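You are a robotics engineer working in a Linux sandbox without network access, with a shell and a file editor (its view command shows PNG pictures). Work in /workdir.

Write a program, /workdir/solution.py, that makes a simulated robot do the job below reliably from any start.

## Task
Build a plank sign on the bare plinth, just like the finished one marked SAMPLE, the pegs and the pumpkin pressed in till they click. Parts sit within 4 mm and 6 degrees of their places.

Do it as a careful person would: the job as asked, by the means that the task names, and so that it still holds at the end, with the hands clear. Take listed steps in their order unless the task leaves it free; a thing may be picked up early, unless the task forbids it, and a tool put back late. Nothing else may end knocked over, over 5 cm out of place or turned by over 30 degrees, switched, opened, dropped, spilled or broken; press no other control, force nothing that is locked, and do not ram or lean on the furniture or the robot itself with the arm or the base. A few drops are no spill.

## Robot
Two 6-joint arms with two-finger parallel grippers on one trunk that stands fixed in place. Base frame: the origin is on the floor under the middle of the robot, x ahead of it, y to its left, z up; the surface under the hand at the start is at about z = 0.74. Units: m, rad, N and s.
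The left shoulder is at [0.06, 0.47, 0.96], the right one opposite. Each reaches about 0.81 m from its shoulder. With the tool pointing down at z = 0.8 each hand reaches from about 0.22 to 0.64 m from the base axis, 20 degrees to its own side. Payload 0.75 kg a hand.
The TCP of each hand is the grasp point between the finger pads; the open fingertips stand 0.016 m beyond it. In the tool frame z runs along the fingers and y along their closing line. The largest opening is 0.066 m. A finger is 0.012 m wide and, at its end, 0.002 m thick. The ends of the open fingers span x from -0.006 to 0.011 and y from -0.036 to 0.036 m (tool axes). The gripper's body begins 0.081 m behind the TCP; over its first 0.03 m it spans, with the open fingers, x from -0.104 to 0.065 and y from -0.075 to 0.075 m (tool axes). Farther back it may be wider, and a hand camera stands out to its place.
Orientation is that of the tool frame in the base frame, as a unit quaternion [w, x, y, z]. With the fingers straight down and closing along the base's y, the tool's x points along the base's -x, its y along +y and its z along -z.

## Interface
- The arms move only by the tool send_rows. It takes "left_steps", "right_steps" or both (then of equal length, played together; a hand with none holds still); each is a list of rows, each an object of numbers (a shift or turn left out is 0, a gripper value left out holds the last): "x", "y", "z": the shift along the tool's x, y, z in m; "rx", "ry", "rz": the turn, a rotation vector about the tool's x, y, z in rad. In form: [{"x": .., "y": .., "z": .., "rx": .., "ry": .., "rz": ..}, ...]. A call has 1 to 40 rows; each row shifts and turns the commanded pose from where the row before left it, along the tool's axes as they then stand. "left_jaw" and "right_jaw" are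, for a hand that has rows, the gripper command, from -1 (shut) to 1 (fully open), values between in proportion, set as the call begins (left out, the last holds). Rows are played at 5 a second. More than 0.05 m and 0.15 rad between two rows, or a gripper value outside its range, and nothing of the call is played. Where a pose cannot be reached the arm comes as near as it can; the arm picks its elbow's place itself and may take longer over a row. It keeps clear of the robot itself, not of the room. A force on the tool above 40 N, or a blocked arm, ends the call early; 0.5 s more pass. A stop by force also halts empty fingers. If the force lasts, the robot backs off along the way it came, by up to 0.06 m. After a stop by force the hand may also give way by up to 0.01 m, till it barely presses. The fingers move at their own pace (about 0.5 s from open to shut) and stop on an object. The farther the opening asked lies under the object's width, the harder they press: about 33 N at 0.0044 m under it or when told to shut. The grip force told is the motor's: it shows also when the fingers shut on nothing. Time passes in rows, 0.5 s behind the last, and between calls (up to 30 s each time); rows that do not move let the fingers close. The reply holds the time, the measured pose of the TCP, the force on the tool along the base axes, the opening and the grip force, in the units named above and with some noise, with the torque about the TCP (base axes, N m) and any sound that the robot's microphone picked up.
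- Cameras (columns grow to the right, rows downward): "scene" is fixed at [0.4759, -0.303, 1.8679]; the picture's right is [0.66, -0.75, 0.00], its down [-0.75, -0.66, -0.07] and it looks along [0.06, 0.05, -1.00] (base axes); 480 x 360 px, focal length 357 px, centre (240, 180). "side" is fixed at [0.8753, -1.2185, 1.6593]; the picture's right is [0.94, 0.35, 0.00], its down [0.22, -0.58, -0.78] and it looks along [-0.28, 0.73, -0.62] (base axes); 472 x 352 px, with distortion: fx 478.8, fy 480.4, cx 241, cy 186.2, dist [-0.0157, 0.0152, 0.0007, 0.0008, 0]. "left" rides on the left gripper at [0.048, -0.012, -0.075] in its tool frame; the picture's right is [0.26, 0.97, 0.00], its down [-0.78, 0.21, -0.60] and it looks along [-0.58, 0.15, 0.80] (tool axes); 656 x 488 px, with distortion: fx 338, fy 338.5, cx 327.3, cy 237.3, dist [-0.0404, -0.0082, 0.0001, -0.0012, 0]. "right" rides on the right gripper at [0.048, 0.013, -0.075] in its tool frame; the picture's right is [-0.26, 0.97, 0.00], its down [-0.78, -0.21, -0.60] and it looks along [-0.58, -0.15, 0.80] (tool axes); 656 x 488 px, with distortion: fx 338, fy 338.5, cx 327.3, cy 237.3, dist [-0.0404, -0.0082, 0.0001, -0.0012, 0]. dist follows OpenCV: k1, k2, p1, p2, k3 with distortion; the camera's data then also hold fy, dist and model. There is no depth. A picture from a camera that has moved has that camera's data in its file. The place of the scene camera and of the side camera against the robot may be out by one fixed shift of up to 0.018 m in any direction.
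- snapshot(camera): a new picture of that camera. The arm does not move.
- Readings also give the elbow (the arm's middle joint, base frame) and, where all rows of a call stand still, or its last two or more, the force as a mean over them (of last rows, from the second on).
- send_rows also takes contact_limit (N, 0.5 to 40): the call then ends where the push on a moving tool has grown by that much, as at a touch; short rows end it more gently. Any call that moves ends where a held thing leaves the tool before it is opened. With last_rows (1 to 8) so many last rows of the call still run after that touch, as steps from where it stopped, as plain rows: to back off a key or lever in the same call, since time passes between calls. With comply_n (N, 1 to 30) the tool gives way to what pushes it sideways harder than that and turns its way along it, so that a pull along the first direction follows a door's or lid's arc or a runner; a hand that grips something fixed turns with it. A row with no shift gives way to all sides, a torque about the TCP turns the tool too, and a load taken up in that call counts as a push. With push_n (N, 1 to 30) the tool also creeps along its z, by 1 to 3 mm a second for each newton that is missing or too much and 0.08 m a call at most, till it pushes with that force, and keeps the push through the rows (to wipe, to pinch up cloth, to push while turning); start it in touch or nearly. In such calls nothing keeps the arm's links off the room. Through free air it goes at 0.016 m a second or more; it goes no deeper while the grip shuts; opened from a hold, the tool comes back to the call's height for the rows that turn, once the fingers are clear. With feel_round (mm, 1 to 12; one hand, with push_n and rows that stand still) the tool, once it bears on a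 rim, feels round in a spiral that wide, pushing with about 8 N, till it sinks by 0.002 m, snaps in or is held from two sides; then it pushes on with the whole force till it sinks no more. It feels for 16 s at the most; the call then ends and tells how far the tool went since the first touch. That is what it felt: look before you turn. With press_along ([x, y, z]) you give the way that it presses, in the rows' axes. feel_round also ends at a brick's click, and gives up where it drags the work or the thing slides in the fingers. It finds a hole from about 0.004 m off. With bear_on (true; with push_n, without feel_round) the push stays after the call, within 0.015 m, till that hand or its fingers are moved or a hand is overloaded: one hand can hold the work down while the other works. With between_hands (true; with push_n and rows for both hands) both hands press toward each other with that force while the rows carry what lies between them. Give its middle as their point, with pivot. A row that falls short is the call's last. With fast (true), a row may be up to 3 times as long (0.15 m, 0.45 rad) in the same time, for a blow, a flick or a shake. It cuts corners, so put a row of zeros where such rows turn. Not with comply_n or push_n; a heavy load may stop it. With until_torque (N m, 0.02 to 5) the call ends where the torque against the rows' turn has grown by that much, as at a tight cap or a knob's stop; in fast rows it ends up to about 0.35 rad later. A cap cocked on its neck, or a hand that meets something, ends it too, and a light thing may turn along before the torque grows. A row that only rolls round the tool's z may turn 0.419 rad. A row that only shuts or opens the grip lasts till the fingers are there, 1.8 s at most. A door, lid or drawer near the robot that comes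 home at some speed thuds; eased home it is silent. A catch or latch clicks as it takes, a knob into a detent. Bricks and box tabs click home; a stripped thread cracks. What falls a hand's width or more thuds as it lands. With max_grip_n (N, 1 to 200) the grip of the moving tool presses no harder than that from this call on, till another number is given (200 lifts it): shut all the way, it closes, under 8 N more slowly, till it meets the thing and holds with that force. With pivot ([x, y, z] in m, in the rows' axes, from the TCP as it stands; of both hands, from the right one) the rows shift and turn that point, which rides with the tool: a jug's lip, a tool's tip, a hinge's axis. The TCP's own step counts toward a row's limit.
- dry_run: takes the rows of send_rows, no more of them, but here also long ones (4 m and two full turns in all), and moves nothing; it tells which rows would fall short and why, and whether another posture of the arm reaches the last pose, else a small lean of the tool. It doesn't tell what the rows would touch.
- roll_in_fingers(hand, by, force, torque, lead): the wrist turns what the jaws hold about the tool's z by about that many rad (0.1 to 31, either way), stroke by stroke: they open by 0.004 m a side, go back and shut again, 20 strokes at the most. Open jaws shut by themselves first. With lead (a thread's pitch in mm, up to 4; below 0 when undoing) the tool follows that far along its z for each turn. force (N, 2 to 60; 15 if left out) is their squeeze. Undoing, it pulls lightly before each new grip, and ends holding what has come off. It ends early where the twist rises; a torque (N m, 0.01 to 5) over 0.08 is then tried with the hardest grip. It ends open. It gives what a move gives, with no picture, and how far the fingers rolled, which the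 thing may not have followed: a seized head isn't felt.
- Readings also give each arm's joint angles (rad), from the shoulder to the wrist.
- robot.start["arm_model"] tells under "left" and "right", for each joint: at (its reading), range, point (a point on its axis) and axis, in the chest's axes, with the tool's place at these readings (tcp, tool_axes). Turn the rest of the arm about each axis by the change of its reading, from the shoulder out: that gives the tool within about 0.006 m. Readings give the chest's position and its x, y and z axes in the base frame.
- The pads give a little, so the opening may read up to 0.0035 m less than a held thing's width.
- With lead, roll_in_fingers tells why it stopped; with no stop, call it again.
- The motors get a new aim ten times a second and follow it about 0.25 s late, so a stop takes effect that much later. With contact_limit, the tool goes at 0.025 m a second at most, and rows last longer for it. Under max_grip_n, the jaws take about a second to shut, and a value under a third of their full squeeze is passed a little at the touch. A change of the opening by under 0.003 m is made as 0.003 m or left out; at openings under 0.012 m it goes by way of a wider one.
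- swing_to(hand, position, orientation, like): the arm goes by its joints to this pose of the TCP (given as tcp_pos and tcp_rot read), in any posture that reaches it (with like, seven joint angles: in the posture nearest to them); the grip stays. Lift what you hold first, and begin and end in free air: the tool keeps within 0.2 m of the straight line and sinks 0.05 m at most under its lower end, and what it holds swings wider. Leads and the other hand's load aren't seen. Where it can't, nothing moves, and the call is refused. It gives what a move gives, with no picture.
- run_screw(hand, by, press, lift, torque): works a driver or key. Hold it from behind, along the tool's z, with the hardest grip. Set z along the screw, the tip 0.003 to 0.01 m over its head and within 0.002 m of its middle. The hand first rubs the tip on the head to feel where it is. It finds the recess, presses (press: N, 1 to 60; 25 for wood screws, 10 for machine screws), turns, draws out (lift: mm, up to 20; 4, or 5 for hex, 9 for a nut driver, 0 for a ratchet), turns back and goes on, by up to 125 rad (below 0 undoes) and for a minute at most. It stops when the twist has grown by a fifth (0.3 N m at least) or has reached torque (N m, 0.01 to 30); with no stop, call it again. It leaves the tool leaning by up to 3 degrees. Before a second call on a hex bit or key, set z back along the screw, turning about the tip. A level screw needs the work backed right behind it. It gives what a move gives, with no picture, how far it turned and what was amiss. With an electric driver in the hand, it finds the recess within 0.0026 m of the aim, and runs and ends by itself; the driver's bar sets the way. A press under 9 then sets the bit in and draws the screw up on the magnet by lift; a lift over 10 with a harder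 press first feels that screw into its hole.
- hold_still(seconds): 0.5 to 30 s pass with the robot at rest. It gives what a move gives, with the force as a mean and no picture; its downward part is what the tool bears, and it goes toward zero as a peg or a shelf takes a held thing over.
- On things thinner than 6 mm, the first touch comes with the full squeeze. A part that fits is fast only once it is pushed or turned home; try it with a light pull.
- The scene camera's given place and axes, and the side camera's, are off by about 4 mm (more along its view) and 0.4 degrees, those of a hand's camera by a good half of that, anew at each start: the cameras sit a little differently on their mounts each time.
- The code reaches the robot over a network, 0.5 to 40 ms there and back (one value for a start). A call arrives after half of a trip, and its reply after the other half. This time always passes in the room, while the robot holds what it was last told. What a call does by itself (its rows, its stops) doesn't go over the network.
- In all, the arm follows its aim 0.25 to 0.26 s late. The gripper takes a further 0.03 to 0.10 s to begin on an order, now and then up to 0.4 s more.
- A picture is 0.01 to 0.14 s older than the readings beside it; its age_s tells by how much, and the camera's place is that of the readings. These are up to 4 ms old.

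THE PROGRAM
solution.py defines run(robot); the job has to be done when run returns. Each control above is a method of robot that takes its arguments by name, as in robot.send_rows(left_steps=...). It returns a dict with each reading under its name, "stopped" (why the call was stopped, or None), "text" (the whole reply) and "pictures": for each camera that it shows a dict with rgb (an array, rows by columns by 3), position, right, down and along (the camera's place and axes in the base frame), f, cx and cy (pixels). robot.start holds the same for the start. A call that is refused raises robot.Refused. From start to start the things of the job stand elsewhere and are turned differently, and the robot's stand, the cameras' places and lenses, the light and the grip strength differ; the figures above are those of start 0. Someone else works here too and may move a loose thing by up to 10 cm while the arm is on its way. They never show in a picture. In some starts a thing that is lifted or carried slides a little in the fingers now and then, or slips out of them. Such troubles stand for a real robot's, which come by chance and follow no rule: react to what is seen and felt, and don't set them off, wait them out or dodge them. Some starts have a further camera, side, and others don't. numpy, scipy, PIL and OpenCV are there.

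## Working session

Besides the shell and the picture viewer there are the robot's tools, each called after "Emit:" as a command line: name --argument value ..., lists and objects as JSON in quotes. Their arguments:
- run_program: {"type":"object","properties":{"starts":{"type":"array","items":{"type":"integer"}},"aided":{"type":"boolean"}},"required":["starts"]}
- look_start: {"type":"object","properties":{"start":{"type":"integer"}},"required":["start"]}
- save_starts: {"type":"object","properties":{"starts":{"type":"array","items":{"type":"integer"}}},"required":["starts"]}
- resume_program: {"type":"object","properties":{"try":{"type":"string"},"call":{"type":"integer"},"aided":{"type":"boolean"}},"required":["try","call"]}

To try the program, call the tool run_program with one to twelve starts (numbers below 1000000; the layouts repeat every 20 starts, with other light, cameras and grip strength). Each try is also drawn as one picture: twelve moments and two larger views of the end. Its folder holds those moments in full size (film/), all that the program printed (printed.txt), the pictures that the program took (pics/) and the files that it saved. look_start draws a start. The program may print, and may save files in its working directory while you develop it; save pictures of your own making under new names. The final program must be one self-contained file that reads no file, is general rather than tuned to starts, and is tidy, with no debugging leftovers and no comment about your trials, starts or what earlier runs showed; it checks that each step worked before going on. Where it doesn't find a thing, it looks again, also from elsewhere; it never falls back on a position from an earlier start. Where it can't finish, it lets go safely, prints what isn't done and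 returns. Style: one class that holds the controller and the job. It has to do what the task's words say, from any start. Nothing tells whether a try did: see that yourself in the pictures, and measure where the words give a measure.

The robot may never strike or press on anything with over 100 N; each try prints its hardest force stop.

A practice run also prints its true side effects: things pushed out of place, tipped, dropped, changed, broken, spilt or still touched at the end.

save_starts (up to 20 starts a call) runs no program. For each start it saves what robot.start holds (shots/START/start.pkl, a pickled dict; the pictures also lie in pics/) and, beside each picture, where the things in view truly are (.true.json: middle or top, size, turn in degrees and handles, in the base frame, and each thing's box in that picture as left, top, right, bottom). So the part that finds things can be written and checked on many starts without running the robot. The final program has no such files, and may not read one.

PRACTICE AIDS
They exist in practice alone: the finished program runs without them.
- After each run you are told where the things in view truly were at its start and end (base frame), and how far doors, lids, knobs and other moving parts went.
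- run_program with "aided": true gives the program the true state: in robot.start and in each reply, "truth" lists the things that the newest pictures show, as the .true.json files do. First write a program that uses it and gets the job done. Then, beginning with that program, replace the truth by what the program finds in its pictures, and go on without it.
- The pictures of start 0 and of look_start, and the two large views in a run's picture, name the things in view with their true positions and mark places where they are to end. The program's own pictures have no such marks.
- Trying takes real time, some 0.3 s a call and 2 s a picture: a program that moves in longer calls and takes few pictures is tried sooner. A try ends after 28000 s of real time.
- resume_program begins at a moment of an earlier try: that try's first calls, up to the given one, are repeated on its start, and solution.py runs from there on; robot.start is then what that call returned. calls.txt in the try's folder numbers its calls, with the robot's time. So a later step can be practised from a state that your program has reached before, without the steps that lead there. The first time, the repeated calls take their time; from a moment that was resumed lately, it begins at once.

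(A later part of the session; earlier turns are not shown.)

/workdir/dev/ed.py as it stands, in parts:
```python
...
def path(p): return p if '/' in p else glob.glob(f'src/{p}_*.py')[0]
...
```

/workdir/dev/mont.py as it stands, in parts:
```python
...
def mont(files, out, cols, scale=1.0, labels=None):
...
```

Emit:
run_program --starts '[340,341,343,344,346,347,348,349,350,351,356,367]' --aided false

```text
start 340: the program ran to its end; ended at 973 s after 371 calls; force stops 0; side effects: none; picture: runs/076_start340/film.png
truly, at the start (base frame, m): bare sign plinth middle [0.633, -0.251, 0.753], turned 167.0 degrees; grooved post middle [0.547, -0.42, 0.856], turned 178.0 degrees; grooved post middle [0.544, -0.51, 0.856], turned -92.0 degrees; green plank middle [0.445, 0.119, 0.764], turned -116.0 degrees; orange plank middle [0.538, 0.073, 0.764], turned -116.0 degrees; white plank middle [0.352, 0.165, 0.764], turned -116.0 degrees; red plank middle [0.492, 0.096, 0.764], turned -116.0 degrees; yellow plank middle [0.398, 0.142, 0.764], turned -116.0 degrees; sign cap rail middle [0.423, -0.215, 0.748], turned 103.0 degrees; cream pumpkin peg middle [0.335, -0.114, 0.754], turned 62.0 degrees; cream pumpkin peg middle [0.445, -0.678, 0.754], turned -60.0 degrees; orange wooden pumpkin middle [0.371, -0.27, 0.758], turned -170.0 degrees; plank rack middle [0.445, 0.119, 0.746], turned -116.0 degrees; post and peg rack middle [0.496, -0.464, 0.758], turned -92.0 degrees
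truly, at the end (base frame, m): bare sign plinth middle [0.346, -0.047, 0.753], turned 151.0 degrees; grooved post middle [0.248, -0.017, 0.846], turned -30.0 degrees; grooved post middle [0.423, -0.115, 0.846], turned 151.0 degrees; green plank middle [0.336, -0.066, 0.784], turned 151.0 degrees; orange plank middle [0.335, -0.066, 0.82], turned 150.0 degrees; white plank middle [0.336, -0.067, 0.856], turned 151.0 degrees; red plank middle [0.336, -0.066, 0.892], turned 151.0 degrees; yellow plank middle [0.336, -0.067, 0.928], turned 151.0 degrees; sign cap rail middle [0.335, -0.067, 0.955], turned 151.0 degrees; cream pumpkin peg middle [0.426, -0.117, 0.962], turned -99.0 degrees; cream pumpkin peg middle [0.244, -0.015, 0.962], turned -178.0 degrees; orange wooden pumpkin middle [0.285, 0.018, 0.777], turned -41.0 degrees; post and peg rack middle [0.496, -0.464, 0.758], turned -92.0 degrees
The sign is built.

start 341: the program ran to its end; ended at 1050 s after 392 calls; force stops 0; side effects: none; picture: runs/076_start341/film.png
truly, at the start (base frame, m): bare sign plinth middle [0.584, -0.041, 0.753], turned -1.0 degrees; grooved post middle [0.421, -0.238, 0.856], turned -172.0 degrees; grooved post middle [0.434, -0.327, 0.856], turned -82.0 degrees; green plank middle [0.475, 0.261, 0.764], turned -88.0 degrees; orange plank middle [0.579, 0.265, 0.764], turned -88.0 degrees; white plank middle [0.371, 0.256, 0.764], turned -88.0 degrees; red plank middle [0.527, 0.263, 0.764], turned -88.0 degrees; yellow plank middle [0.423, 0.259, 0.764], turned -88.0 degrees; sign cap rail middle [0.364, 0.004, 0.748], turned -72.0 degrees; cream pumpkin peg middle [0.539, -0.467, 0.754], turned -149.0 degrees; cream pumpkin peg middle [0.305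, -0.369, 0.774], turned 99.0 degrees; orange wooden pumpkin middle [0.271, -0.313, 0.762], turned -38.0 degrees; post and peg rack middle [0.378, -0.289, 0.758], turned -82.0 degrees; plank rack middle [0.475, 0.261, 0.746], turned -88.0 degrees
truly, at the end (base frame, m): bare sign plinth middle [0.355, 0.004, 0.753], turned 0.0 degrees; grooved post middle [0.254, 0.026, 0.846], turned 0.0 degrees; grooved post middle [0.455, 0.027, 0.846], turned -179.0 degrees; green plank middle [0.354, 0.026, 0.784], turned 1.0 degrees; orange plank middle [0.354, 0.026, 0.82], turned 0.0 degrees; white plank middle [0.354, 0.026, 0.856], turned 0.0 degrees; red plank middle [0.354, 0.026, 0.892], turned 0.0 degrees; yellow plank middle [0.354, 0.026, 0.928], turned 0.0 degrees; sign cap rail middle [0.355, 0.027, 0.955], turned -180.0 degrees; cream pumpkin peg middle [0.25, 0.025, 0.962], turned -130.0 degrees; cream pumpkin peg middle [0.459, 0.027, 0.962], turned 44.0 degrees; orange wooden pumpkin middle [0.44, -0.021, 0.777], turned 114.0 degrees
The sign is built.

start 343: the program ran to its end; ended at 833 s after 284 calls; force stops 0; side effects: none; picture: runs/076_start343/film.png
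truly, at the start (base frame, m): bare sign plinth middle [0.693, -0.223, 0.753], turned -130.0 degrees; grooved post middle [0.435, -0.421, 0.856], turned -157.0 degrees; grooved post middle [0.47, -0.504, 0.856], turned -67.0 degrees; green plank middle [0.503, 0.124, 0.764], turned -85.0 degrees; orange plank middle [0.606, 0.133, 0.764], turned -85.0 degrees; white plank middle [0.399, 0.115, 0.764], turned -85.0 degrees; red plank middle [0.554, 0.128, 0.764], turned -85.0 degrees; yellow plank middle [0.451, 0.12, 0.764], turned -85.0 degrees; sign cap rail middle [0.498, -0.184, 0.748], turned -95.0 degrees; cream pumpkin peg middle [0.366, -0.045, 0.754], turned 124.0 degrees; cream pumpkin peg middle [0.588, -0.448, 0.754], turned -8.0 degrees; orange wooden pumpkin middle [0.416, -0.266, 0.762], turned -62.0 degrees; plank rack middle [0.503, 0.124, 0.746], turned -85.0 degrees; post and peg rack middle [0.406, -0.482, 0.758], turned -67.0 degrees
truly, at the end (base frame, m): bare sign plinth middle [0.352, -0.094, 0.753], turned -33.0 degrees; grooved post middle [0.279, -0.02, 0.846], turned -34.0 degrees; grooved post middle [0.451, -0.134, 0.846], turned 147.0 degrees; green plank middle [0.369, -0.081, 0.819], turned -33.0 degrees; orange plank middle [0.361, -0.075, 0.854], turned -34.0 degrees; white plank middle [0.399, 0.115, 0.764], turned -85.0 degrees; red plank middle [0.555, 0.128, 0.764], turned -85.0 degrees; yellow plank middle [0.451, 0.12, 0.764], turned -85.0 degrees; sign cap rail middle [0.623, -0.538, 0.748], turned -120.0 degrees; cream pumpkin peg middle [0.276, -0.239, 0.754], turned -125.0 degrees; cream pumpkin peg middle [0.588, -0.448, 0.754], turned -8.0 degrees; orange wooden pumpkin middle [0.41, -0.162, 0.777], turned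 -36.0 degrees; post and peg rack middle [0.406, -0.482, 0.758], turned -67.0 degrees
Not set in: plank, plank, plank, plank, rail, peg, peg (the plank can't be moved to a better place).

start 344: the program ran to its end; ended at 1072 s after 385 calls; force stops 0; side effects: none; picture: runs/076_start344/film.png
truly, at the start (base frame, m): bare sign plinth middle [0.567, -0.079, 0.753], turned -76.0 degrees; grooved post middle [0.516, -0.357, 0.856], turned -179.0 degrees; grooved post middle [0.518, -0.447, 0.856], turned -89.0 degrees; green plank middle [0.527, 0.235, 0.764], turned -76.0 degrees; orange plank middle [0.628, 0.26, 0.764], turned -76.0 degrees; white plank middle [0.426, 0.21, 0.764], turned -76.0 degrees; red plank middle [0.577, 0.248, 0.764], turned -76.0 degrees; yellow plank middle [0.476, 0.223, 0.764], turned -76.0 degrees; sign cap rail middle [0.339, -0.125, 0.748], turned 132.0 degrees; cream pumpkin peg middle [0.31, -0.349, 0.754], turned 20.0 degrees; cream pumpkin peg middle [0.55, -0.294, 0.754], turned 113.0 degrees; orange wooden pumpkin middle [0.501, -0.547, 0.762], turned 4.0 degrees; plank rack middle [0.527, 0.235, 0.746], turned -76.0 degrees; post and peg rack middle [0.467, -0.403, 0.758], turned -89.0 degrees
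truly, at the end (base frame, m): bare sign plinth middle [0.363, -0.021, 0.753], turned -18.0 degrees; grooved post middle [0.275, 0.031, 0.846], turned -18.0 degrees; grooved post middle [0.465, -0.03, 0.846], turned 162.0 degrees; green plank middle [0.37, 0.0, 0.784], turned -18.0 degrees; orange plank middle [0.37, 0.0, 0.82], turned -18.0 degrees; white plank middle [0.37, 0.0, 0.856], turned -18.0 degrees; red plank middle [0.37, 0.001, 0.892], turned -18.0 degrees; yellow plank middle [0.37, 0.001, 0.928], turned -18.0 degrees; sign cap rail middle [0.37, 0.0, 0.955], turned 162.0 degrees; cream pumpkin peg middle [0.271, 0.033, 0.962], turned -166.0 degrees; cream pumpkin peg middle [0.469, -0.032, 0.962], turned -117.0 degrees; orange wooden pumpkin middle [0.436, -0.072, 0.777], turned -57.0 degrees; post and peg rack middle [0.467, -0.403, 0.758], turned -89.0 degrees
The sign is built.

start 346: the program ran to its end; ended at 1078 s after 384 calls; force stops 0; side effects: none; picture: runs/076_start346/film.png
truly, at the start (base frame, m): bare sign plinth middle [0.58, -0.11, 0.753], turned 60.0 degrees; grooved post middle [0.485, -0.361, 0.856], turned -179.0 degrees; grooved post middle [0.487, -0.451, 0.856], turned -89.0 degrees; green plank middle [0.502, 0.213, 0.764], turned -86.0 degrees; orange plank middle [0.606, 0.219, 0.764], turned -86.0 degrees; white plank middle [0.398, 0.206, 0.764], turned -86.0 degrees; red plank middle [0.554, 0.216, 0.764], turned -86.0 degrees; yellow plank middle [0.45, 0.209, 0.764], turned -86.0 degrees; sign cap rail middle [0.32, -0.057, 0.748], turned -123.0 degrees; cream pumpkin peg middle [0.327, -0.254, 0.754], turned 148.0 degrees; cream pumpkin peg middle [0.653, -0.416, 0.754], turned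 -168.0 degrees; orange wooden pumpkin middle [0.329, -0.537, 0.762], turned -127.0 degrees; plank rack middle [0.502, 0.213, 0.746], turned -86.0 degrees; post and peg rack middle [0.436, -0.407, 0.758], turned -89.0 degrees
truly, at the end (base frame, m): bare sign plinth middle [0.282, 0.031, 0.753], turned 89.0 degrees; grooved post middle [0.258, -0.068, 0.846], turned 89.0 degrees; grooved post middle [0.262, 0.132, 0.846], turned -91.0 degrees; green plank middle [0.26, 0.032, 0.784], turned 89.0 degrees; orange plank middle [0.26, 0.031, 0.82], turned 89.0 degrees; white plank middle [0.261, 0.032, 0.856], turned 89.0 degrees; red plank middle [0.261, 0.032, 0.892], turned 89.0 degrees; yellow plank middle [0.26, 0.032, 0.928], turned 89.0 degrees; sign cap rail middle [0.261, 0.032, 0.955], turned -91.0 degrees; cream pumpkin peg middle [0.258, -0.072, 0.963], turned 164.0 degrees; cream pumpkin peg middle [0.263, 0.137, 0.962], turned -166.0 degrees; orange wooden pumpkin middle [0.31, 0.116, 0.777], turned -118.0 degrees; post and peg rack middle [0.436, -0.407, 0.758], turned -89.0 degrees
The sign is built.

start 347: the program ran to its end; ended at 1147 s after 424 calls; force stops 0; side effects: none; picture: runs/076_start347/film.png
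truly, at the start (base frame, m): bare sign plinth middle [0.465, 0.094, 0.753], turned 0.0 degrees; grooved post middle [0.397, -0.252, 0.856], turned -158.0 degrees; grooved post middle [0.431, -0.336, 0.856], turned -68.0 degrees; green plank middle [0.456, 0.31, 0.764], turned -77.0 degrees; orange plank middle [0.558, 0.333, 0.764], turned -77.0 degrees; white plank middle [0.355, 0.288, 0.764], turned -77.0 degrees; red plank middle [0.507, 0.322, 0.764], turned -77.0 degrees; yellow plank middle [0.406, 0.299, 0.764], turned -77.0 degrees; sign cap rail middle [0.3, -0.066, 0.748], turned 140.0 degrees; cream pumpkin peg middle [0.59, -0.124, 0.754], turned 167.0 degrees; cream pumpkin peg middle [0.487, -0.09, 0.754], turned 167.0 degrees; orange wooden pumpkin middle [0.68, -0.07, 0.762], turned -65.0 degrees; plank rack middle [0.456, 0.31, 0.746], turned -77.0 degrees; post and peg rack middle [0.368, -0.313, 0.758], turned -68.0 degrees
truly, at the end (base frame, m): bare sign plinth middle [0.365, 0.039, 0.753], turned 2.0 degrees; grooved post middle [0.464, 0.064, 0.846], turned -178.0 degrees; grooved post middle [0.264, 0.058, 0.846], turned 2.0 degrees; green plank middle [0.364, 0.062, 0.784], turned 1.0 degrees; orange plank middle [0.364, 0.061, 0.82], turned 2.0 degrees; white plank middle [0.364, 0.061, 0.856], turned 2.0 degrees; red plank middle [0.364, 0.061, 0.892], turned 1.0 degrees; yellow plank middle [0.364, 0.061, 0.928], turned 2.0 degrees; sign cap rail middle [0.364, 0.061, 0.955], turned 2.0 degrees; cream pumpkin peg middle [0.26, 0.058, 0.962], turned -35.0 degrees; cream pumpkin peg middle [0.468, 0.064, 0.963], turned -90.0 degrees; orange wooden pumpkin middle [0.451, 0.016, 0.777], turned 118.0 degrees
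The sign is built.

start 348: the program ran to its end; ended at 1154 s after 447 calls; force stops 0; side effects: none; picture: runs/076_start348/film.png
truly, at the start (base frame, m): bare sign plinth middle [0.581, -0.012, 0.753], turned -67.0 degrees; grooved post middle [0.535, -0.305, 0.856], turned 180.0 degrees; grooved post middle [0.535, -0.395, 0.856], turned -90.0 degrees; green plank middle [0.477, 0.277, 0.764], turned -96.0 degrees; orange plank middle [0.581, 0.267, 0.764], turned -96.0 degrees; white plank middle [0.374, 0.287, 0.764], turned -96.0 degrees; red plank middle [0.529, 0.272, 0.764], turned -96.0 degrees; yellow plank middle [0.425, 0.282, 0.764], turned -96.0 degrees; sign cap rail middle [0.31, -0.058, 0.748], turned 72.0 degrees; cream pumpkin peg middle [0.717, -0.224, 0.754], turned 39.0 degrees; cream pumpkin peg middle [0.514, -0.508, 0.754], turned -39.0 degrees; orange wooden pumpkin middle [0.321, -0.212, 0.762], turned 179.0 degrees; plank rack middle [0.477, 0.277, 0.746], turned -96.0 degrees; post and peg rack middle [0.485, -0.35, 0.758], turned -90.0 degrees
truly, at the end (base frame, m): bare sign plinth middle [0.363, 0.013, 0.753], turned 1.0 degrees; grooved post middle [0.262, 0.032, 0.846], turned 1.0 degrees; grooved post middle [0.462, 0.037, 0.846], turned -179.0 degrees; green plank middle [0.363, 0.034, 0.784], turned 1.0 degrees; orange plank middle [0.362, 0.035, 0.82], turned 1.0 degrees; white plank middle [0.362, 0.034, 0.856], turned 1.0 degrees; red plank middle [0.361, 0.034, 0.892], turned 1.0 degrees; yellow plank middle [0.361, 0.034, 0.928], turned 1.0 degrees; sign cap rail middle [0.362, 0.034, 0.955], turned -178.0 degrees; cream pumpkin peg middle [0.466, 0.037, 0.962], turned 41.0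 degrees; cream pumpkin peg middle [0.258, 0.032, 0.962], turned -51.0 degrees; orange wooden pumpkin middle [0.449, -0.011, 0.777], turned -129.0 degrees
The sign is built.

start 349: the program ran to its end; ended at 978 s after 359 calls; force stops 0; side effects: none; picture: runs/076_start349/film.png
truly, at the start (base frame, m): bare sign plinth middle [0.627, -0.101, 0.753], turned 91.0 degrees; grooved post middle [0.617, -0.313, 0.856], turned 178.0 degrees; grooved post middle [0.614, -0.403, 0.856], turned -92.0 degrees; green plank middle [0.539, 0.232, 0.764], turned -76.0 degrees; orange plank middle [0.64, 0.258, 0.764], turned -76.0 degrees; white plank middle [0.439, 0.207, 0.764], turned -76.0 degrees; red plank middle [0.59, 0.245, 0.764], turned -76.0 degrees; yellow plank middle [0.489, 0.22, 0.764], turned -76.0 degrees; sign cap rail middle [0.295, -0.19, 0.748], turned 74.0 degrees; cream pumpkin peg middle [0.389, -0.153, 0.754], turned -166.0 degrees; cream pumpkin peg middle [0.5, -0.458, 0.774], turned -56.0 degrees; orange wooden pumpkin middle [0.5, -0.207, 0.762], turned 48.0 degrees; post and peg rack middle [0.565, -0.356, 0.758], turned -92.0 degrees; plank rack middle [0.539, 0.232, 0.746], turned -76.0 degrees
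truly, at the end (base frame, m): bare sign plinth middle [0.384, -0.019, 0.753], turned -9.0 degrees; grooved post middle [0.486, -0.013, 0.846], turned 171.0 degrees; grooved post middle [0.288, 0.018, 0.846], turned -9.0 degrees; green plank middle [0.388, 0.003, 0.784], turned -9.0 degrees; orange plank middle [0.388, 0.002, 0.82], turned -9.0 degrees; white plank middle [0.388, 0.003, 0.856], turned -9.0 degrees; red plank middle [0.387, 0.003, 0.892], turned -9.0 degrees; yellow plank middle [0.387, 0.003, 0.928], turned -9.0 degrees; sign cap rail middle [0.388, 0.003, 0.955], turned 170.0 degrees; cream pumpkin peg middle [0.49, -0.014, 0.962], turned -132.0 degrees; cream pumpkin peg middle [0.284, 0.019, 0.962], turned 83.0 degrees; orange wooden pumpkin middle [0.464, -0.058, 0.777], turned -128.0 degrees
The sign is built.

start 350: the program ran to its end; ended at 1068 s after 387 calls; force stops 0; side effects: none; picture: runs/076_start350/film.png
truly, at the start (base frame, m): bare sign plinth middle [0.596, -0.111, 0.753], turned -172.0 degrees; grooved post middle [0.535, -0.355, 0.856], turned 180.0 degrees; grooved post middle [0.535, -0.445, 0.856], turned -90.0 degrees; green plank middle [0.455, 0.094, 0.764], turned -95.0 degrees; orange plank middle [0.559, 0.085, 0.764], turned -95.0 degrees; white plank middle [0.351, 0.102, 0.764], turned -95.0 degrees; red plank middle [0.507, 0.089, 0.764], turned -95.0 degrees; yellow plank middle [0.403, 0.098, 0.764], turned -95.0 degrees; sign cap rail middle [0.571, -0.255, 0.748], turned 179.0 degrees; cream pumpkin peg middle [0.332, -0.303, 0.754], turned -166.0 degrees; cream pumpkin peg middle [0.497, -0.537, 0.754], turned -9.0 degrees; orange wooden pumpkin middle [0.326, -0.19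, 0.762], turned -117.0 degrees; post and peg rack middle [0.485, -0.4, 0.758], turned -90.0 degrees; plank rack middle [0.455, 0.094, 0.746], turned -95.0 degrees
truly, at the end (base frame, m): bare sign plinth middle [0.266, 0.05, 0.753], turned 87.0 degrees; grooved post middle [0.248, 0.151, 0.846], turned -93.0 degrees; grooved post middle [0.238, -0.049, 0.846], turned 87.0 degrees; green plank middle [0.243, 0.052, 0.784], turned 87.0 degrees; orange plank middle [0.244, 0.051, 0.82], turned 87.0 degrees; white plank middle [0.243, 0.051, 0.856], turned 87.0 degrees; red plank middle [0.243, 0.051, 0.892], turned 87.0 degrees; yellow plank middle [0.243, 0.052, 0.928], turned 87.0 degrees; sign cap rail middle [0.244, 0.05, 0.955], turned -93.0 degrees; cream pumpkin peg middle [0.238, -0.053, 0.962], turned 171.0 degrees; cream pumpkin peg middle [0.248, 0.155, 0.962], turned -147.0 degrees; orange wooden pumpkin middle [0.296, 0.134, 0.777], turned -92.0 degrees
The sign is built.

start 351: the program ran to its end; ended at 1142 s after 412 calls; force stops 0; side effects: none; picture: runs/076_start351/film.png
truly, at the start (base frame, m): bare sign plinth middle [0.493, -0.1, 0.753], turned 87.0 degrees; grooved post middle [0.616, -0.395, 0.856], turned -178.0 degrees; grooved post middle [0.62, -0.485, 0.856], turned -88.0 degrees; green plank middle [0.563, 0.179, 0.764], turned -98.0 degrees; orange plank middle [0.666, 0.164, 0.764], turned -98.0 degrees; white plank middle [0.46, 0.194, 0.764], turned -98.0 degrees; red plank middle [0.614, 0.171, 0.764], turned -98.0 degrees; yellow plank middle [0.511, 0.186, 0.764], turned -98.0 degrees; sign cap rail middle [0.34, 0.15, 0.748], turned 90.0 degrees; cream pumpkin peg middle [0.655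, -0.181, 0.754], turned -57.0 degrees; cream pumpkin peg middle [0.404, -0.313, 0.754], turned -82.0 degrees; orange wooden pumpkin middle [0.377, -0.235, 0.762], turned -33.0 degrees; plank rack middle [0.563, 0.179, 0.746], turned -98.0 degrees
truly, at the end (base frame, m): bare sign plinth middle [0.289, 0.031, 0.753], turned 85.0 degrees; grooved post middle [0.276, 0.133, 0.846], turned -95.0 degrees; grooved post middle [0.258, -0.066, 0.846], turned 85.0 degrees; green plank middle [0.267, 0.033, 0.784], turned 85.0 degrees; orange plank middle [0.267, 0.034, 0.82], turned 85.0 degrees; white plank middle [0.267, 0.033, 0.856], turned 85.0 degrees; red plank middle [0.267, 0.033, 0.892], turned 85.0 degrees; yellow plank middle [0.267, 0.033, 0.928], turned 85.0 degrees; sign cap rail middle [0.267, 0.034, 0.955], turned 85.0 degrees; cream pumpkin peg middle [0.257, -0.07, 0.962], turned 176.0 degrees; cream pumpkin peg middle [0.277, 0.137, 0.962], turned -112.0 degrees; orange wooden pumpkin middle [0.322, 0.113, 0.777], turned -102.0 degrees
The sign is built.

start 356: the program ran to its end; ended at 1241 s after 454 calls; force stops 0; side effects: none; picture: runs/076_start356/film.png
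truly, at the start (base frame, m): bare sign plinth middle [0.369, 0.279, 0.753], turned 84.0 degrees; grooved post middle [0.527, -0.227, 0.856], turned 172.0 degrees; grooved post middle [0.515, -0.316, 0.856], turned -98.0 degrees; green plank middle [0.625, 0.364, 0.764], turned -100.0 degrees; orange plank middle [0.727, 0.345, 0.764], turned -100.0 degrees; white plank middle [0.522, 0.383, 0.764], turned -100.0 degrees; red plank middle [0.676, 0.354, 0.764], turned -100.0 degrees; yellow plank middle [0.573, 0.373, 0.764], turned -100.0 degrees; sign cap rail middle [0.526, 0.045, 0.748], turned 172.0 degrees; cream pumpkin peg middle [0.249, -0.212, 0.754], turned -140.0 degrees; cream pumpkin peg middle [0.704, -0.137, 0.754], turned 6.0 degrees; orange wooden pumpkin middle [0.595, -0.058, 0.762], turned -174.0 degrees; plank rack middle [0.625, 0.364, 0.746], turned -100.0 degrees; post and peg rack middle [0.472, -0.265, 0.758], turned -98.0 degrees
truly, at the end (base frame, m): bare sign plinth middle [0.309, 0.072, 0.753], turned 92.0 degrees; grooved post middle [0.285, 0.172, 0.846], turned -88.0 degrees; grooved post middle [0.29, -0.028, 0.846], turned 92.0 degrees; green plank middle [0.287, 0.072, 0.784], turned 91.0 degrees; orange plank middle [0.287, 0.073, 0.82], turned 92.0 degrees; white plank middle [0.287, 0.073, 0.856], turned 92.0 degrees; red plank middle [0.288, 0.073, 0.892], turned 92.0 degrees; yellow plank middle [0.288, 0.073, 0.928], turned 92.0 degrees; sign cap rail middle [0.287, 0.073, 0.955], turned 91.0 degrees; cream pumpkin peg middle [0.29, -0.032, 0.962], turned -104.0 degrees; cream pumpkin peg middle [0.284, 0.176, 0.962], turned -176.0 degrees; orange wooden pumpkin middle [0.333, 0.158, 0.777], turned -35.0 degrees
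The sign is built.

start 367: the program ran to its end; ended at 1114 s after 435 calls; force stops 0; side effects: none; picture: runs/076_start367/film.png
truly, at the start (base frame, m): bare sign plinth middle [0.465, 0.094, 0.753], turned 0.0 degrees; grooved post middle [0.397, -0.252, 0.856], turned -158.0 degrees; grooved post middle [0.431, -0.336, 0.856], turned -68.0 degrees; green plank middle [0.456, 0.31, 0.764], turned -77.0 degrees; orange plank middle [0.558, 0.333, 0.764], turned -77.0 degrees; white plank middle [0.355, 0.288, 0.764], turned -77.0 degrees; red plank middle [0.507, 0.322, 0.764], turned -77.0 degrees; yellow plank middle [0.406, 0.299, 0.764], turned -77.0 degrees; sign cap rail middle [0.3, -0.066, 0.748], turned 140.0 degrees; cream pumpkin peg middle [0.59, -0.124, 0.754], turned 167.0 degrees; cream pumpkin peg middle [0.487, -0.09, 0.754], turned 167.0 degrees; orange wooden pumpkin middle [0.68, -0.07, 0.762], turned -65.0 degrees; plank rack middle [0.456, 0.31, 0.746], turned -77.0 degrees; post and peg rack middle [0.368, -0.313, 0.758], turned -68.0 degrees
truly, at the end (base frame, m): bare sign plinth middle [0.366, 0.041, 0.753], turned 1.0 degrees; grooved post middle [0.466, 0.065, 0.846], turned -179.0 degrees; grooved post middle [0.266, 0.06, 0.846], turned 1.0 degrees; green plank middle [0.366, 0.063, 0.784], turned 2.0 degrees; orange plank middle [0.365, 0.063, 0.82], turned 1.0 degrees; white plank middle [0.366, 0.063, 0.856], turned 1.0 degrees; red plank middle [0.365, 0.062, 0.892], turned 1.0 degrees; yellow plank middle [0.365, 0.062, 0.928], turned 1.0 degrees; sign cap rail middle [0.367, 0.063, 0.955], turned 1.0 degrees; cream pumpkin peg middle [0.47, 0.065, 0.962], turned -59.0 degrees;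 cream pumpkin peg middle [0.262, 0.06, 0.963], turned -176.0 degrees; orange wooden pumpkin middle [0.452, 0.017, 0.777], turned 168.0 degrees
The sign is built.
```

View /workdir/runs/076_start343/film.png

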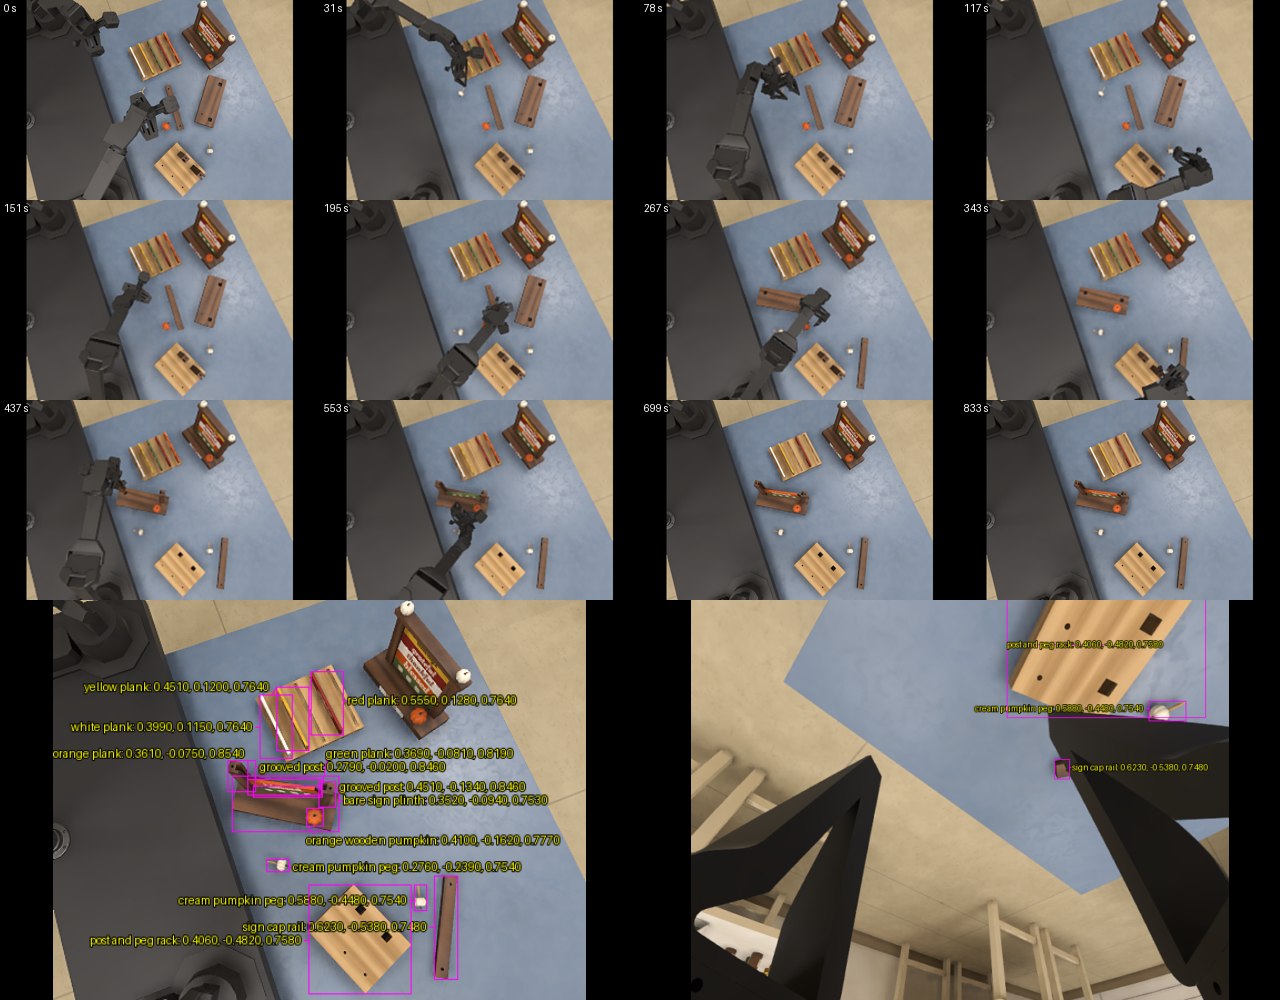

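```bash
cd /workdir; awk '$1>=185' runs/076_start343/calls.txt | awk '{printf "%s:%s:%s ", $1,$2,substr($4,1,4)}'; echo; ls runs/076_start343/pics | grep png | tail -32 | tr '\n' ' '; cat dev/mont.py
```

```text
185:504.4:send 186:505.5:send 187:507.9:send 188:513.7:send 189:515.8:send 190:524.1:send 191:525.2:send 192:525.2:snap 193:527.9:send 194:527.9:snap 195:533.2:send 196:536.1:send 197:538.1:send 198:540.5:send 199:540.5:snap 200:545.9:send 201:545.9:snap 202:553.4:send 203:560.2:send 204:560.2:snap 205:568.4:send 206:568.4:snap 207:577.8:send 208:577.8:snap 209:582.2:send 210:582.3:snap 211:590.8:send 212:596.0:send 213:597.1:send 214:597.1:snap 215:598.4:send 216:599.6:send 217:602.3:send 218:604.6:send 219:607.4:send 220:609.7:send 221:610.8:send 222:613.2:send 223:622.2:send 224:627.3:send 225:629.4:send 226:637.2:send 227:637.2:snap 228:640.1:send 229:642.4:send 230:642.4:snap 231:647.8:send 232:651.0:send 233:653.0:send 234:655.3:send 235:655.3:snap 236:664.3:send 237:667.0:send 238:667.1:snap 239:674.6:send 240:674.6:snap 241:675.3:snap 242:683.8:send 243:683.8:snap 244:692.2:send 245:692.2:snap 246:698.6:send 247:698.6:snap 248:704.9:send 249:704.9:snap 250:708.9:send 251:708.9:snap 252:712.9:send 253:712.9:snap 254:720.9:send 255:720.9:snap 256:730.0:send 257:731.4:send 258:731.4:snap 259:737.5:send 260:738.6:send 261:738.6:snap 262:742.5:send 263:742.5:snap 264:746.1:send 265:746.1:snap 266:758.5:send 267:758.5:snap 268:768.4:send 269:770.3:send 270:770.4:snap 271:780.1:send 272:781.3:send 273:781.3:snap 274:794.3:send 275:796.6:send 276:796.6:snap 277:805.1:send 278:805.1:snap 279:813.7:send 280:813.7:snap 281:822.2:send 282:822.2:snap 283:829.5:send 284:833.2:send 
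230_right.png 235_right.png 237_right.png 241_right.png 243_scene.png 245_right.png 247_right.png 251_left.png 266_right.png 269_right.png 274_right.png 277_right.png 280_right.png 281_right.png 283_right.png 285_right.png 287_scene.png 289_right.png 291_right.png 293_right.png 295_right.png 298_scene.png 301_left.png 303_left.png 305_left.png 307_right.png 311_right.png 314_right.png 317_right.png 319_right.png 322_right.png 324_right.png import sys, cv2, numpy as np, os
def mont(files, out, cols, scale=1.0, labels=None):
    ims=[cv2.imread(f) if isinstance(f,str) else f for f in files]
    h=max(i.shape[0] for i in ims); w=max(i.shape[1] for i in ims)
    rows=(len(ims)+cols-1)//cols
    M=np.zeros((rows*h,cols*w,3),np.uint8)
    for k,i in enumerate(ims):
        r,c=divmod(k,cols); M[r*h:r*h+i.shape[0],c*w:c*w+i.shape[1]]=i
        cv2.putText(M,str(labels[k] if labels else k),(c*w+3,r*h+16),cv2.FONT_HERSHEY_SIMPLEX,0.55,(0,255,255),2)
    if scale!=1: M=cv2.resize(M,None,fx=scale,fy=scale,interpolation=cv2.INTER_AREA if scale<1 else cv2.INTER_CUBIC)
    cv2.imwrite(out,M)
```

```bash
cd /workdir/runs/076_start343/pics && ls | grep png | awk -F_ '$1>=195 && $1<=235' | tr '\n' ' '; python3 - <<'E'
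import sys,glob; sys.path.insert(0,'/workdir/dev')
from mont import mont
fs=[f for f in sorted(glob.glob('*.png')) if 208<=int(f[:3])<=283]
print(fs)
mont(fs,'/workdir/dev/a.png',4,0.56,fs)
E
```

```text
197_left.png 201_left.png 206_left.png 209_left.png 212_left.png 216_left.png 228_right.png 230_right.png 235_right.png ['209_left.png', '212_left.png', '216_left.png', '228_right.png', '230_right.png', '235_right.png', '237_right.png', '241_right.png', '243_scene.png', '245_right.png', '247_right.png', '251_left.png', '266_right.png', '269_right.png', '274_right.png', '277_right.png', '280_right.png', '281_right.png', '283_right.png']
```

View /workdir/dev/a.png

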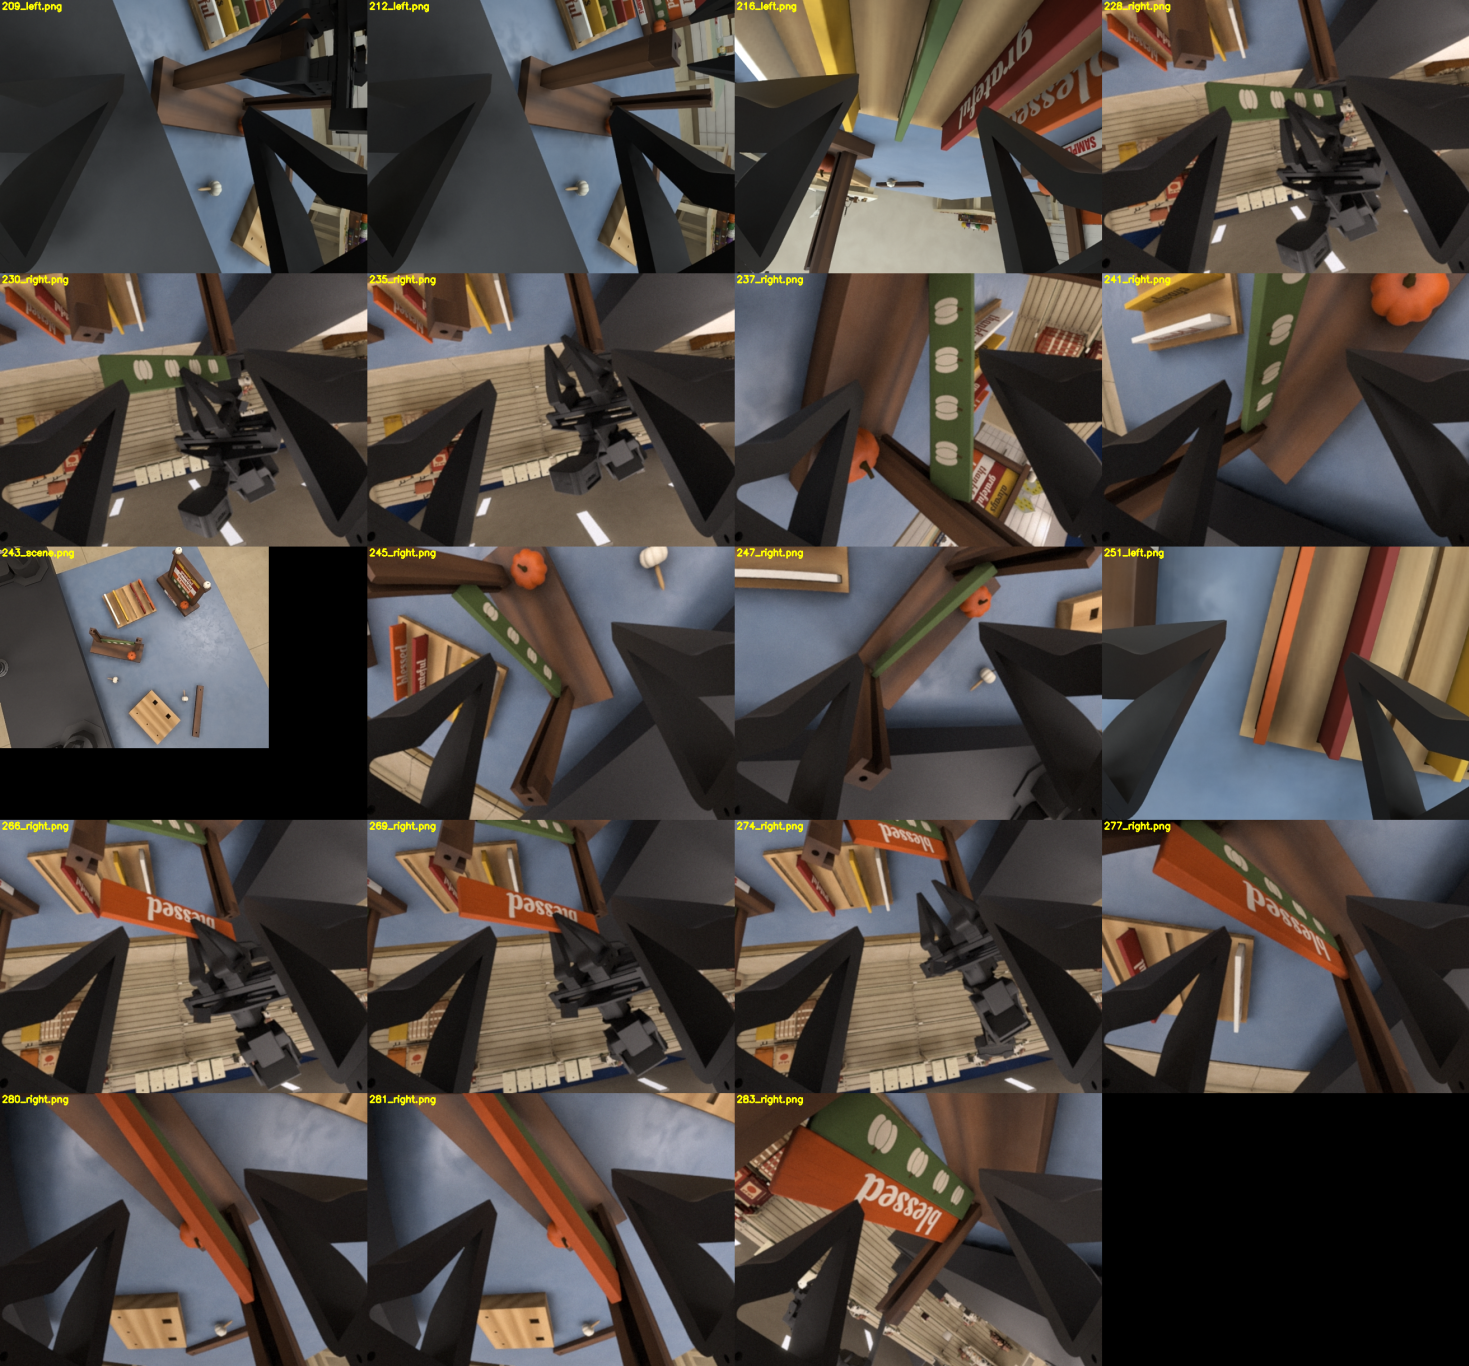

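```bash
cd /workdir && cat > solution.py <<'E'
def show(r):
    T = r.get('truth'); T = T.get('things', []) if isinstance(T, dict) else T
    for t in T or []:
        if any(k in t['name'] for k in ('green', 'post', 'bare')) and 'rack' not in t['name']:
            print('  ', t['name'], t['centre'], t['yaw'], t.get('tilt'))
def run(robot):
    for cam in ('right', 'scene', 'left'):
        r = robot.snapshot(camera=cam)
        if cam != 'left': print(cam); show(r)
    print(r['left_tcp_pos'], r['left_force'], r['left_joint angles'], r['right_tcp_pos'])
E
```

```text
(no output)
```

Emit:
resume_program --try "076_start343" --call 196 --aided true

```text
start 343: the program crashed; ended at 536 s after 3 calls; force stops 0; side effects: ps plank is still touched; picture: runs/077_start343/film.png
truly, at the start (base frame, m): bare sign plinth middle [0.693, -0.223, 0.753], turned -130.0 degrees; grooved post middle [0.435, -0.421, 0.856], turned -157.0 degrees; grooved post middle [0.47, -0.504, 0.856], turned -67.0 degrees; green plank middle [0.503, 0.124, 0.764], turned -85.0 degrees; orange plank middle [0.606, 0.133, 0.764], turned -85.0 degrees; white plank middle [0.399, 0.115, 0.764], turned -85.0 degrees; red plank middle [0.554, 0.128, 0.764], turned -85.0 degrees; yellow plank middle [0.451, 0.12, 0.764], turned -85.0 degrees; sign cap rail middle [0.498, -0.184, 0.748], turned -95.0 degrees; cream pumpkin peg middle [0.366, -0.045, 0.754], turned 124.0 degrees; cream pumpkin peg middle [0.588, -0.448, 0.754], turned -8.0 degrees; orange wooden pumpkin middle [0.416, -0.266, 0.762], turned -62.0 degrees; plank rack middle [0.503, 0.124, 0.746], turned -85.0 degrees; post and peg rack middle [0.406, -0.482, 0.758], turned -67.0 degrees
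truly, at the end (base frame, m): bare sign plinth middle [0.352, -0.094, 0.753], turned -33.0 degrees; grooved post middle [0.281, -0.021, 0.846], turned -33.0 degrees; grooved post middle [0.448, -0.131, 0.846], turned 147.0 degrees; green plank middle [0.365, -0.077, 0.906], turned -34.0 degrees; orange plank middle [0.606, 0.133, 0.764], turned -85.0 degrees; white plank middle [0.399, 0.115, 0.764], turned -85.0 degrees; red plank middle [0.554, 0.128, 0.764], turned -85.0 degrees; yellow plank middle [0.451, 0.12, 0.764], turned -85.0 degrees; sign cap rail middle [0.623, -0.538, 0.748], turned -120.0 degrees; cream pumpkin peg middle [0.276, -0.239, 0.754], turned -125.0 degrees; cream pumpkin peg middle [0.588, -0.448, 0.754], turned -8.0 degrees; orange wooden pumpkin middle [0.41, -0.162, 0.777], turned -36.0 degrees; plank rack middle [0.503, 0.124, 0.746], turned -85.0 degrees; post and peg rack middle [0.406, -0.482, 0.758], turned -67.0 degrees
right
   bare sign plinth [0.352, -0.094, 0.753] -33.0 0
   grooved post [0.281, -0.021, 0.846] -33.0 0
   grooved post [0.448, -0.131, 0.846] 147.0 0
   green plank [0.365, -0.077, 0.906] -34.0 24
scene
   bare sign plinth [0.352, -0.094, 0.753] -33.0 0
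   grooved post [0.281, -0.021, 0.846] -33.0 0
   grooved post [0.448, -0.131, 0.846] 147.0 0
   green plank [0.365, -0.077, 0.906] -34.0 24
Traceback (most recent call last):
  File "solution.py", line 10, in run
    print(r['left_tcp_pos'], r['left_force'], r['left_joint angles'], r['right_tcp_pos'])
          ~^^^^^^^^^^^^^^^^
KeyError: 'left_tcp_pos'
```

```bash
cd /workdir && cp dev/final_d.py solution.py; ls runs | tail -2; ls runs/077*/pics | tail -8; sed -n 1,175p src/d_state.py
```

```text
076_start367
077_start343
234_right.json
234_right.png
235_scene.json
235_scene.png
236_left.json
236_left.png

class SignBuilder:
    """The controller and the job."""

    def __init__(self, robot):
        self.robot, self.reading = robot, robot.start
        self.rng = np.random.default_rng(0)
        self.nodes, self.things, self.cov = [], [], np.zeros((0, 0))
        self.lenses, self.grounds = dict(robot.start["pictures"]), {}
        self.scene = self.node(camera_pose(self.lenses["scene"]), [0.011] * 3 + [0.007] * 3)
        self.arms, self.sounds, self.table, self.trouble, self.rack_drawn = {}, [], None, None, False
        for hand in HANDS:
            joints = robot.start["arm_model"][hand]
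            shoulder = np.add(joints["point"][1], np.round(robot.start["chest position"], 2))
            camera = inv(self.read_tool(hand)) @ camera_pose(self.lenses[hand])
            arm = self.arms[hand] = Record(
                shoulder=shift(shoulder), camera=camera, held=None, hold=None, width=OPENING,
                sense=np.sign(joints["axis"][0][2]), bias=np.zeros(6), gain=1, anchored=False, free_at=0,
                base=self.node(shift(shoulder), [0.005] * 6),
                offsets=self.node(np.zeros(6), [0.03, 0.02, 0.02, 0.05, 0.05, 0.05]),
                slack=self.node(np.eye(4), SLACK), mount=self.node(camera, [0.0025] * 3 + [0.004] * 3))
            arm.q = arm.sent = angles(inv(arm.shoulder) @ self.read_tool(hand))
        self.sample, self.plinth = self.thing("sample", SAMPLE), self.thing("plinth", PLINTH)
        self.post_rack, self.plank_rack = self.thing("post rack", POST_RACK), self.thing("plank rack", PLANK_RACK)
        self.rail, self.pumpkin = self.thing("rail", RAIL), self.thing("pumpkin", PUMPKIN)
        self.pegs = [self.thing("peg", PEG) for _ in range(2)]
        self.posts = [self.thing("post", PLAIN_POST) for _ in POST_SLOTS]
        self.planks = [self.thing("plank", PLANK) for _ in PLANK_SLOTS]
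        for post, slot in zip(self.posts, POST_SLOTS):
            self.put(post, slot, (0.0005, 0.0005, 0.0001, 0.003, 0.003, 0.03), self.post_rack)
        for plank, slot in zip(self.planks, PLANK_SLOTS):
            self.put(plank, slot, (0.002, 0.0005, 0.0002, 0.01, 0.001, 0.004), self.plank_rack)

    # ------------------------------------------------------------ the estimate

    def node(self, value, spread):
        """Six more unknowns: a pose, or an arm's joint offsets."""
        size = len(self.cov)
        made = Record(value=value, slot=slice(size, size + 6), parent=None)
        self.cov = np.pad(self.cov, (0, 6))
        self.cov[made.slot, made.slot] = np.diag(np.square(spread))
        self.nodes.append(made)
        return made

    def thing(self, name, form):
        made = self.node(np.eye(4), np.zeros(6))
        vars(made).update(name=name, form=form, colour=None, home=None, lay=X,
                          known=False, fits=None, seated=False, tries=0, misses=0)
        self.things.append(made)
        return made

    def put(self, thing, T, spread, parent=None, frame=None):
        """Takes a thing to be at T from now on, riding with a parent thing or hand."""
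        thing.parent, thing.known = parent, True
        thing.value = inv(self.locate(parent)[0]) @ T
        if parent not in HANDS + (None,):
            thing.home = parent, thing.value
        self.cov[thing.slot] = self.cov[:, thing.slot] = 0
        self.doubt(thing, spread, shift(T[:3, 3]) if frame is None else frame)

    def doubt(self, thing, spread, frame):
        """Adds uncertainty to a thing's pose, along and about the axes of a frame."""
        root = adjoint(inv(self.where(thing)) @ frame) * spread
        self.cov[thing.slot, thing.slot] += root @ root.T

    def frames(self, hand, q=None):
        """Where the links and the tool truly are when the joints read q."""
        arm = self.arms[hand]
        frames = arm.base.value @ links((arm.q if q is None else q) + arm.offsets.value)
        frames[6] = frames[6] @ arm.slack.value
        return frames

    def tool(self, hand, q=None):
        return self.frames(hand, q)[6]

    def locate(self, what, q=None):
        """The pose of a thing or hand, and how the unknowns move it."""
        if what is None:
            return np.eye(4), np.zeros((6, len(self.cov)))
        if isinstance(what, str):
            arm, frames, J = self.arms[what], self.frames(what, q), np.zeros((6, len(self.cov)))
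            J[:, arm.base.slot], J[:, arm.offsets.slot] = adjoint(arm.base.value), screws(frames)
            J[:, arm.slack.slot] = adjoint(frames[6])
            return frames[6], J
        return self.chain(*self.locate(what.parent), what)

    @staticmethod
    def chain(T, J, node):
        T = T @ node.value
        J[:, node.slot] = adjoint(T)
        return T, J

    def where(self, thing):
        return self.locate(thing)[0]

    def eye(self, view):
        if view.camera == "scene":
            return self.locate(self.scene)
        return self.chain(*self.locate(view.camera, view.q), self.arms[view.camera].mount)

    def memory(self):
        return [(node.value, node.parent) for node in self.nodes], self.cov.copy()

    def recall(self, memory, change=None):
        """Goes back to a remembered estimate, plus a change of its unknowns."""
        self.cov = memory[1].copy()
        for node, (value, parent) in zip(self.nodes, memory[0]):
            if change is not None:
                step = change[node.slot]
                value = value + step if value.ndim == 1 else value @ twist(step)
            node.value, node.parent = value, parent

    def read_tool(self, hand):
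        w, x, y, z = self.reading[hand + "_tcp_rot"]
        return pose(Rotation.from_quat([x, y, z, w]).as_matrix(), self.reading[hand + "_tcp_pos"])

    def note(self, hand, T):
        """Takes in a tool reading; what was learned of the arm's slack fades as it moves."""
        arm = self.arms[hand]
        q = angles(inv(arm.shoulder) @ T)
        keep, slot = np.exp(-np.linalg.norm(q - arm.q) / 0.5), arm.slack.slot
        arm.q, arm.slack.value = q, twist(untwist(arm.slack.value) * keep)
        self.cov[slot] *= keep
        self.cov[:, slot] *= keep
        self.cov[slot, slot] += np.diag(np.square(SLACK)) * (1 - keep ** 2)

    def limbs(self, hand, q=None, width=None):
        """An arm's bodies, fingers first, as (shape, pose)."""
        frames = self.frames(hand, q)
        finger = shift(0, (self.arms[hand].width if width is None else width) / 2, 0)
        return [(FINGER, frames[6] @ finger), (FINGER, frames[6] @ MIRROR @ finger), (PALM, frames[6]),
                (LOWER_LINK, frames[3]), (UPPER_LINK, frames[1])]

    def present(self, but=()):
        return [thing for thing in self.things
                if thing.known and getattr(thing.parent, "known", True) and not among(thing, but)]

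    def placed(self, things):
        return [(thing.form, self.where(thing)) for thing in things]

    def blinds(self, view):
        """The planes of all that can hide something from a view."""
        limbs = [limb for hand in HANDS
                 for limb in (self.limbs(hand, view.q, view.width) if hand == view.camera else self.limbs(hand))]
        things = [grown(planes_of([(form, T)]), -0.3 * form.radius if form.pieces else -0.0003)
                  for form, T in self.placed(self.present())]
        return np.vstack(things + [grown(planes_of(limbs), 0.0015), ROOM.planes[1:]])
```

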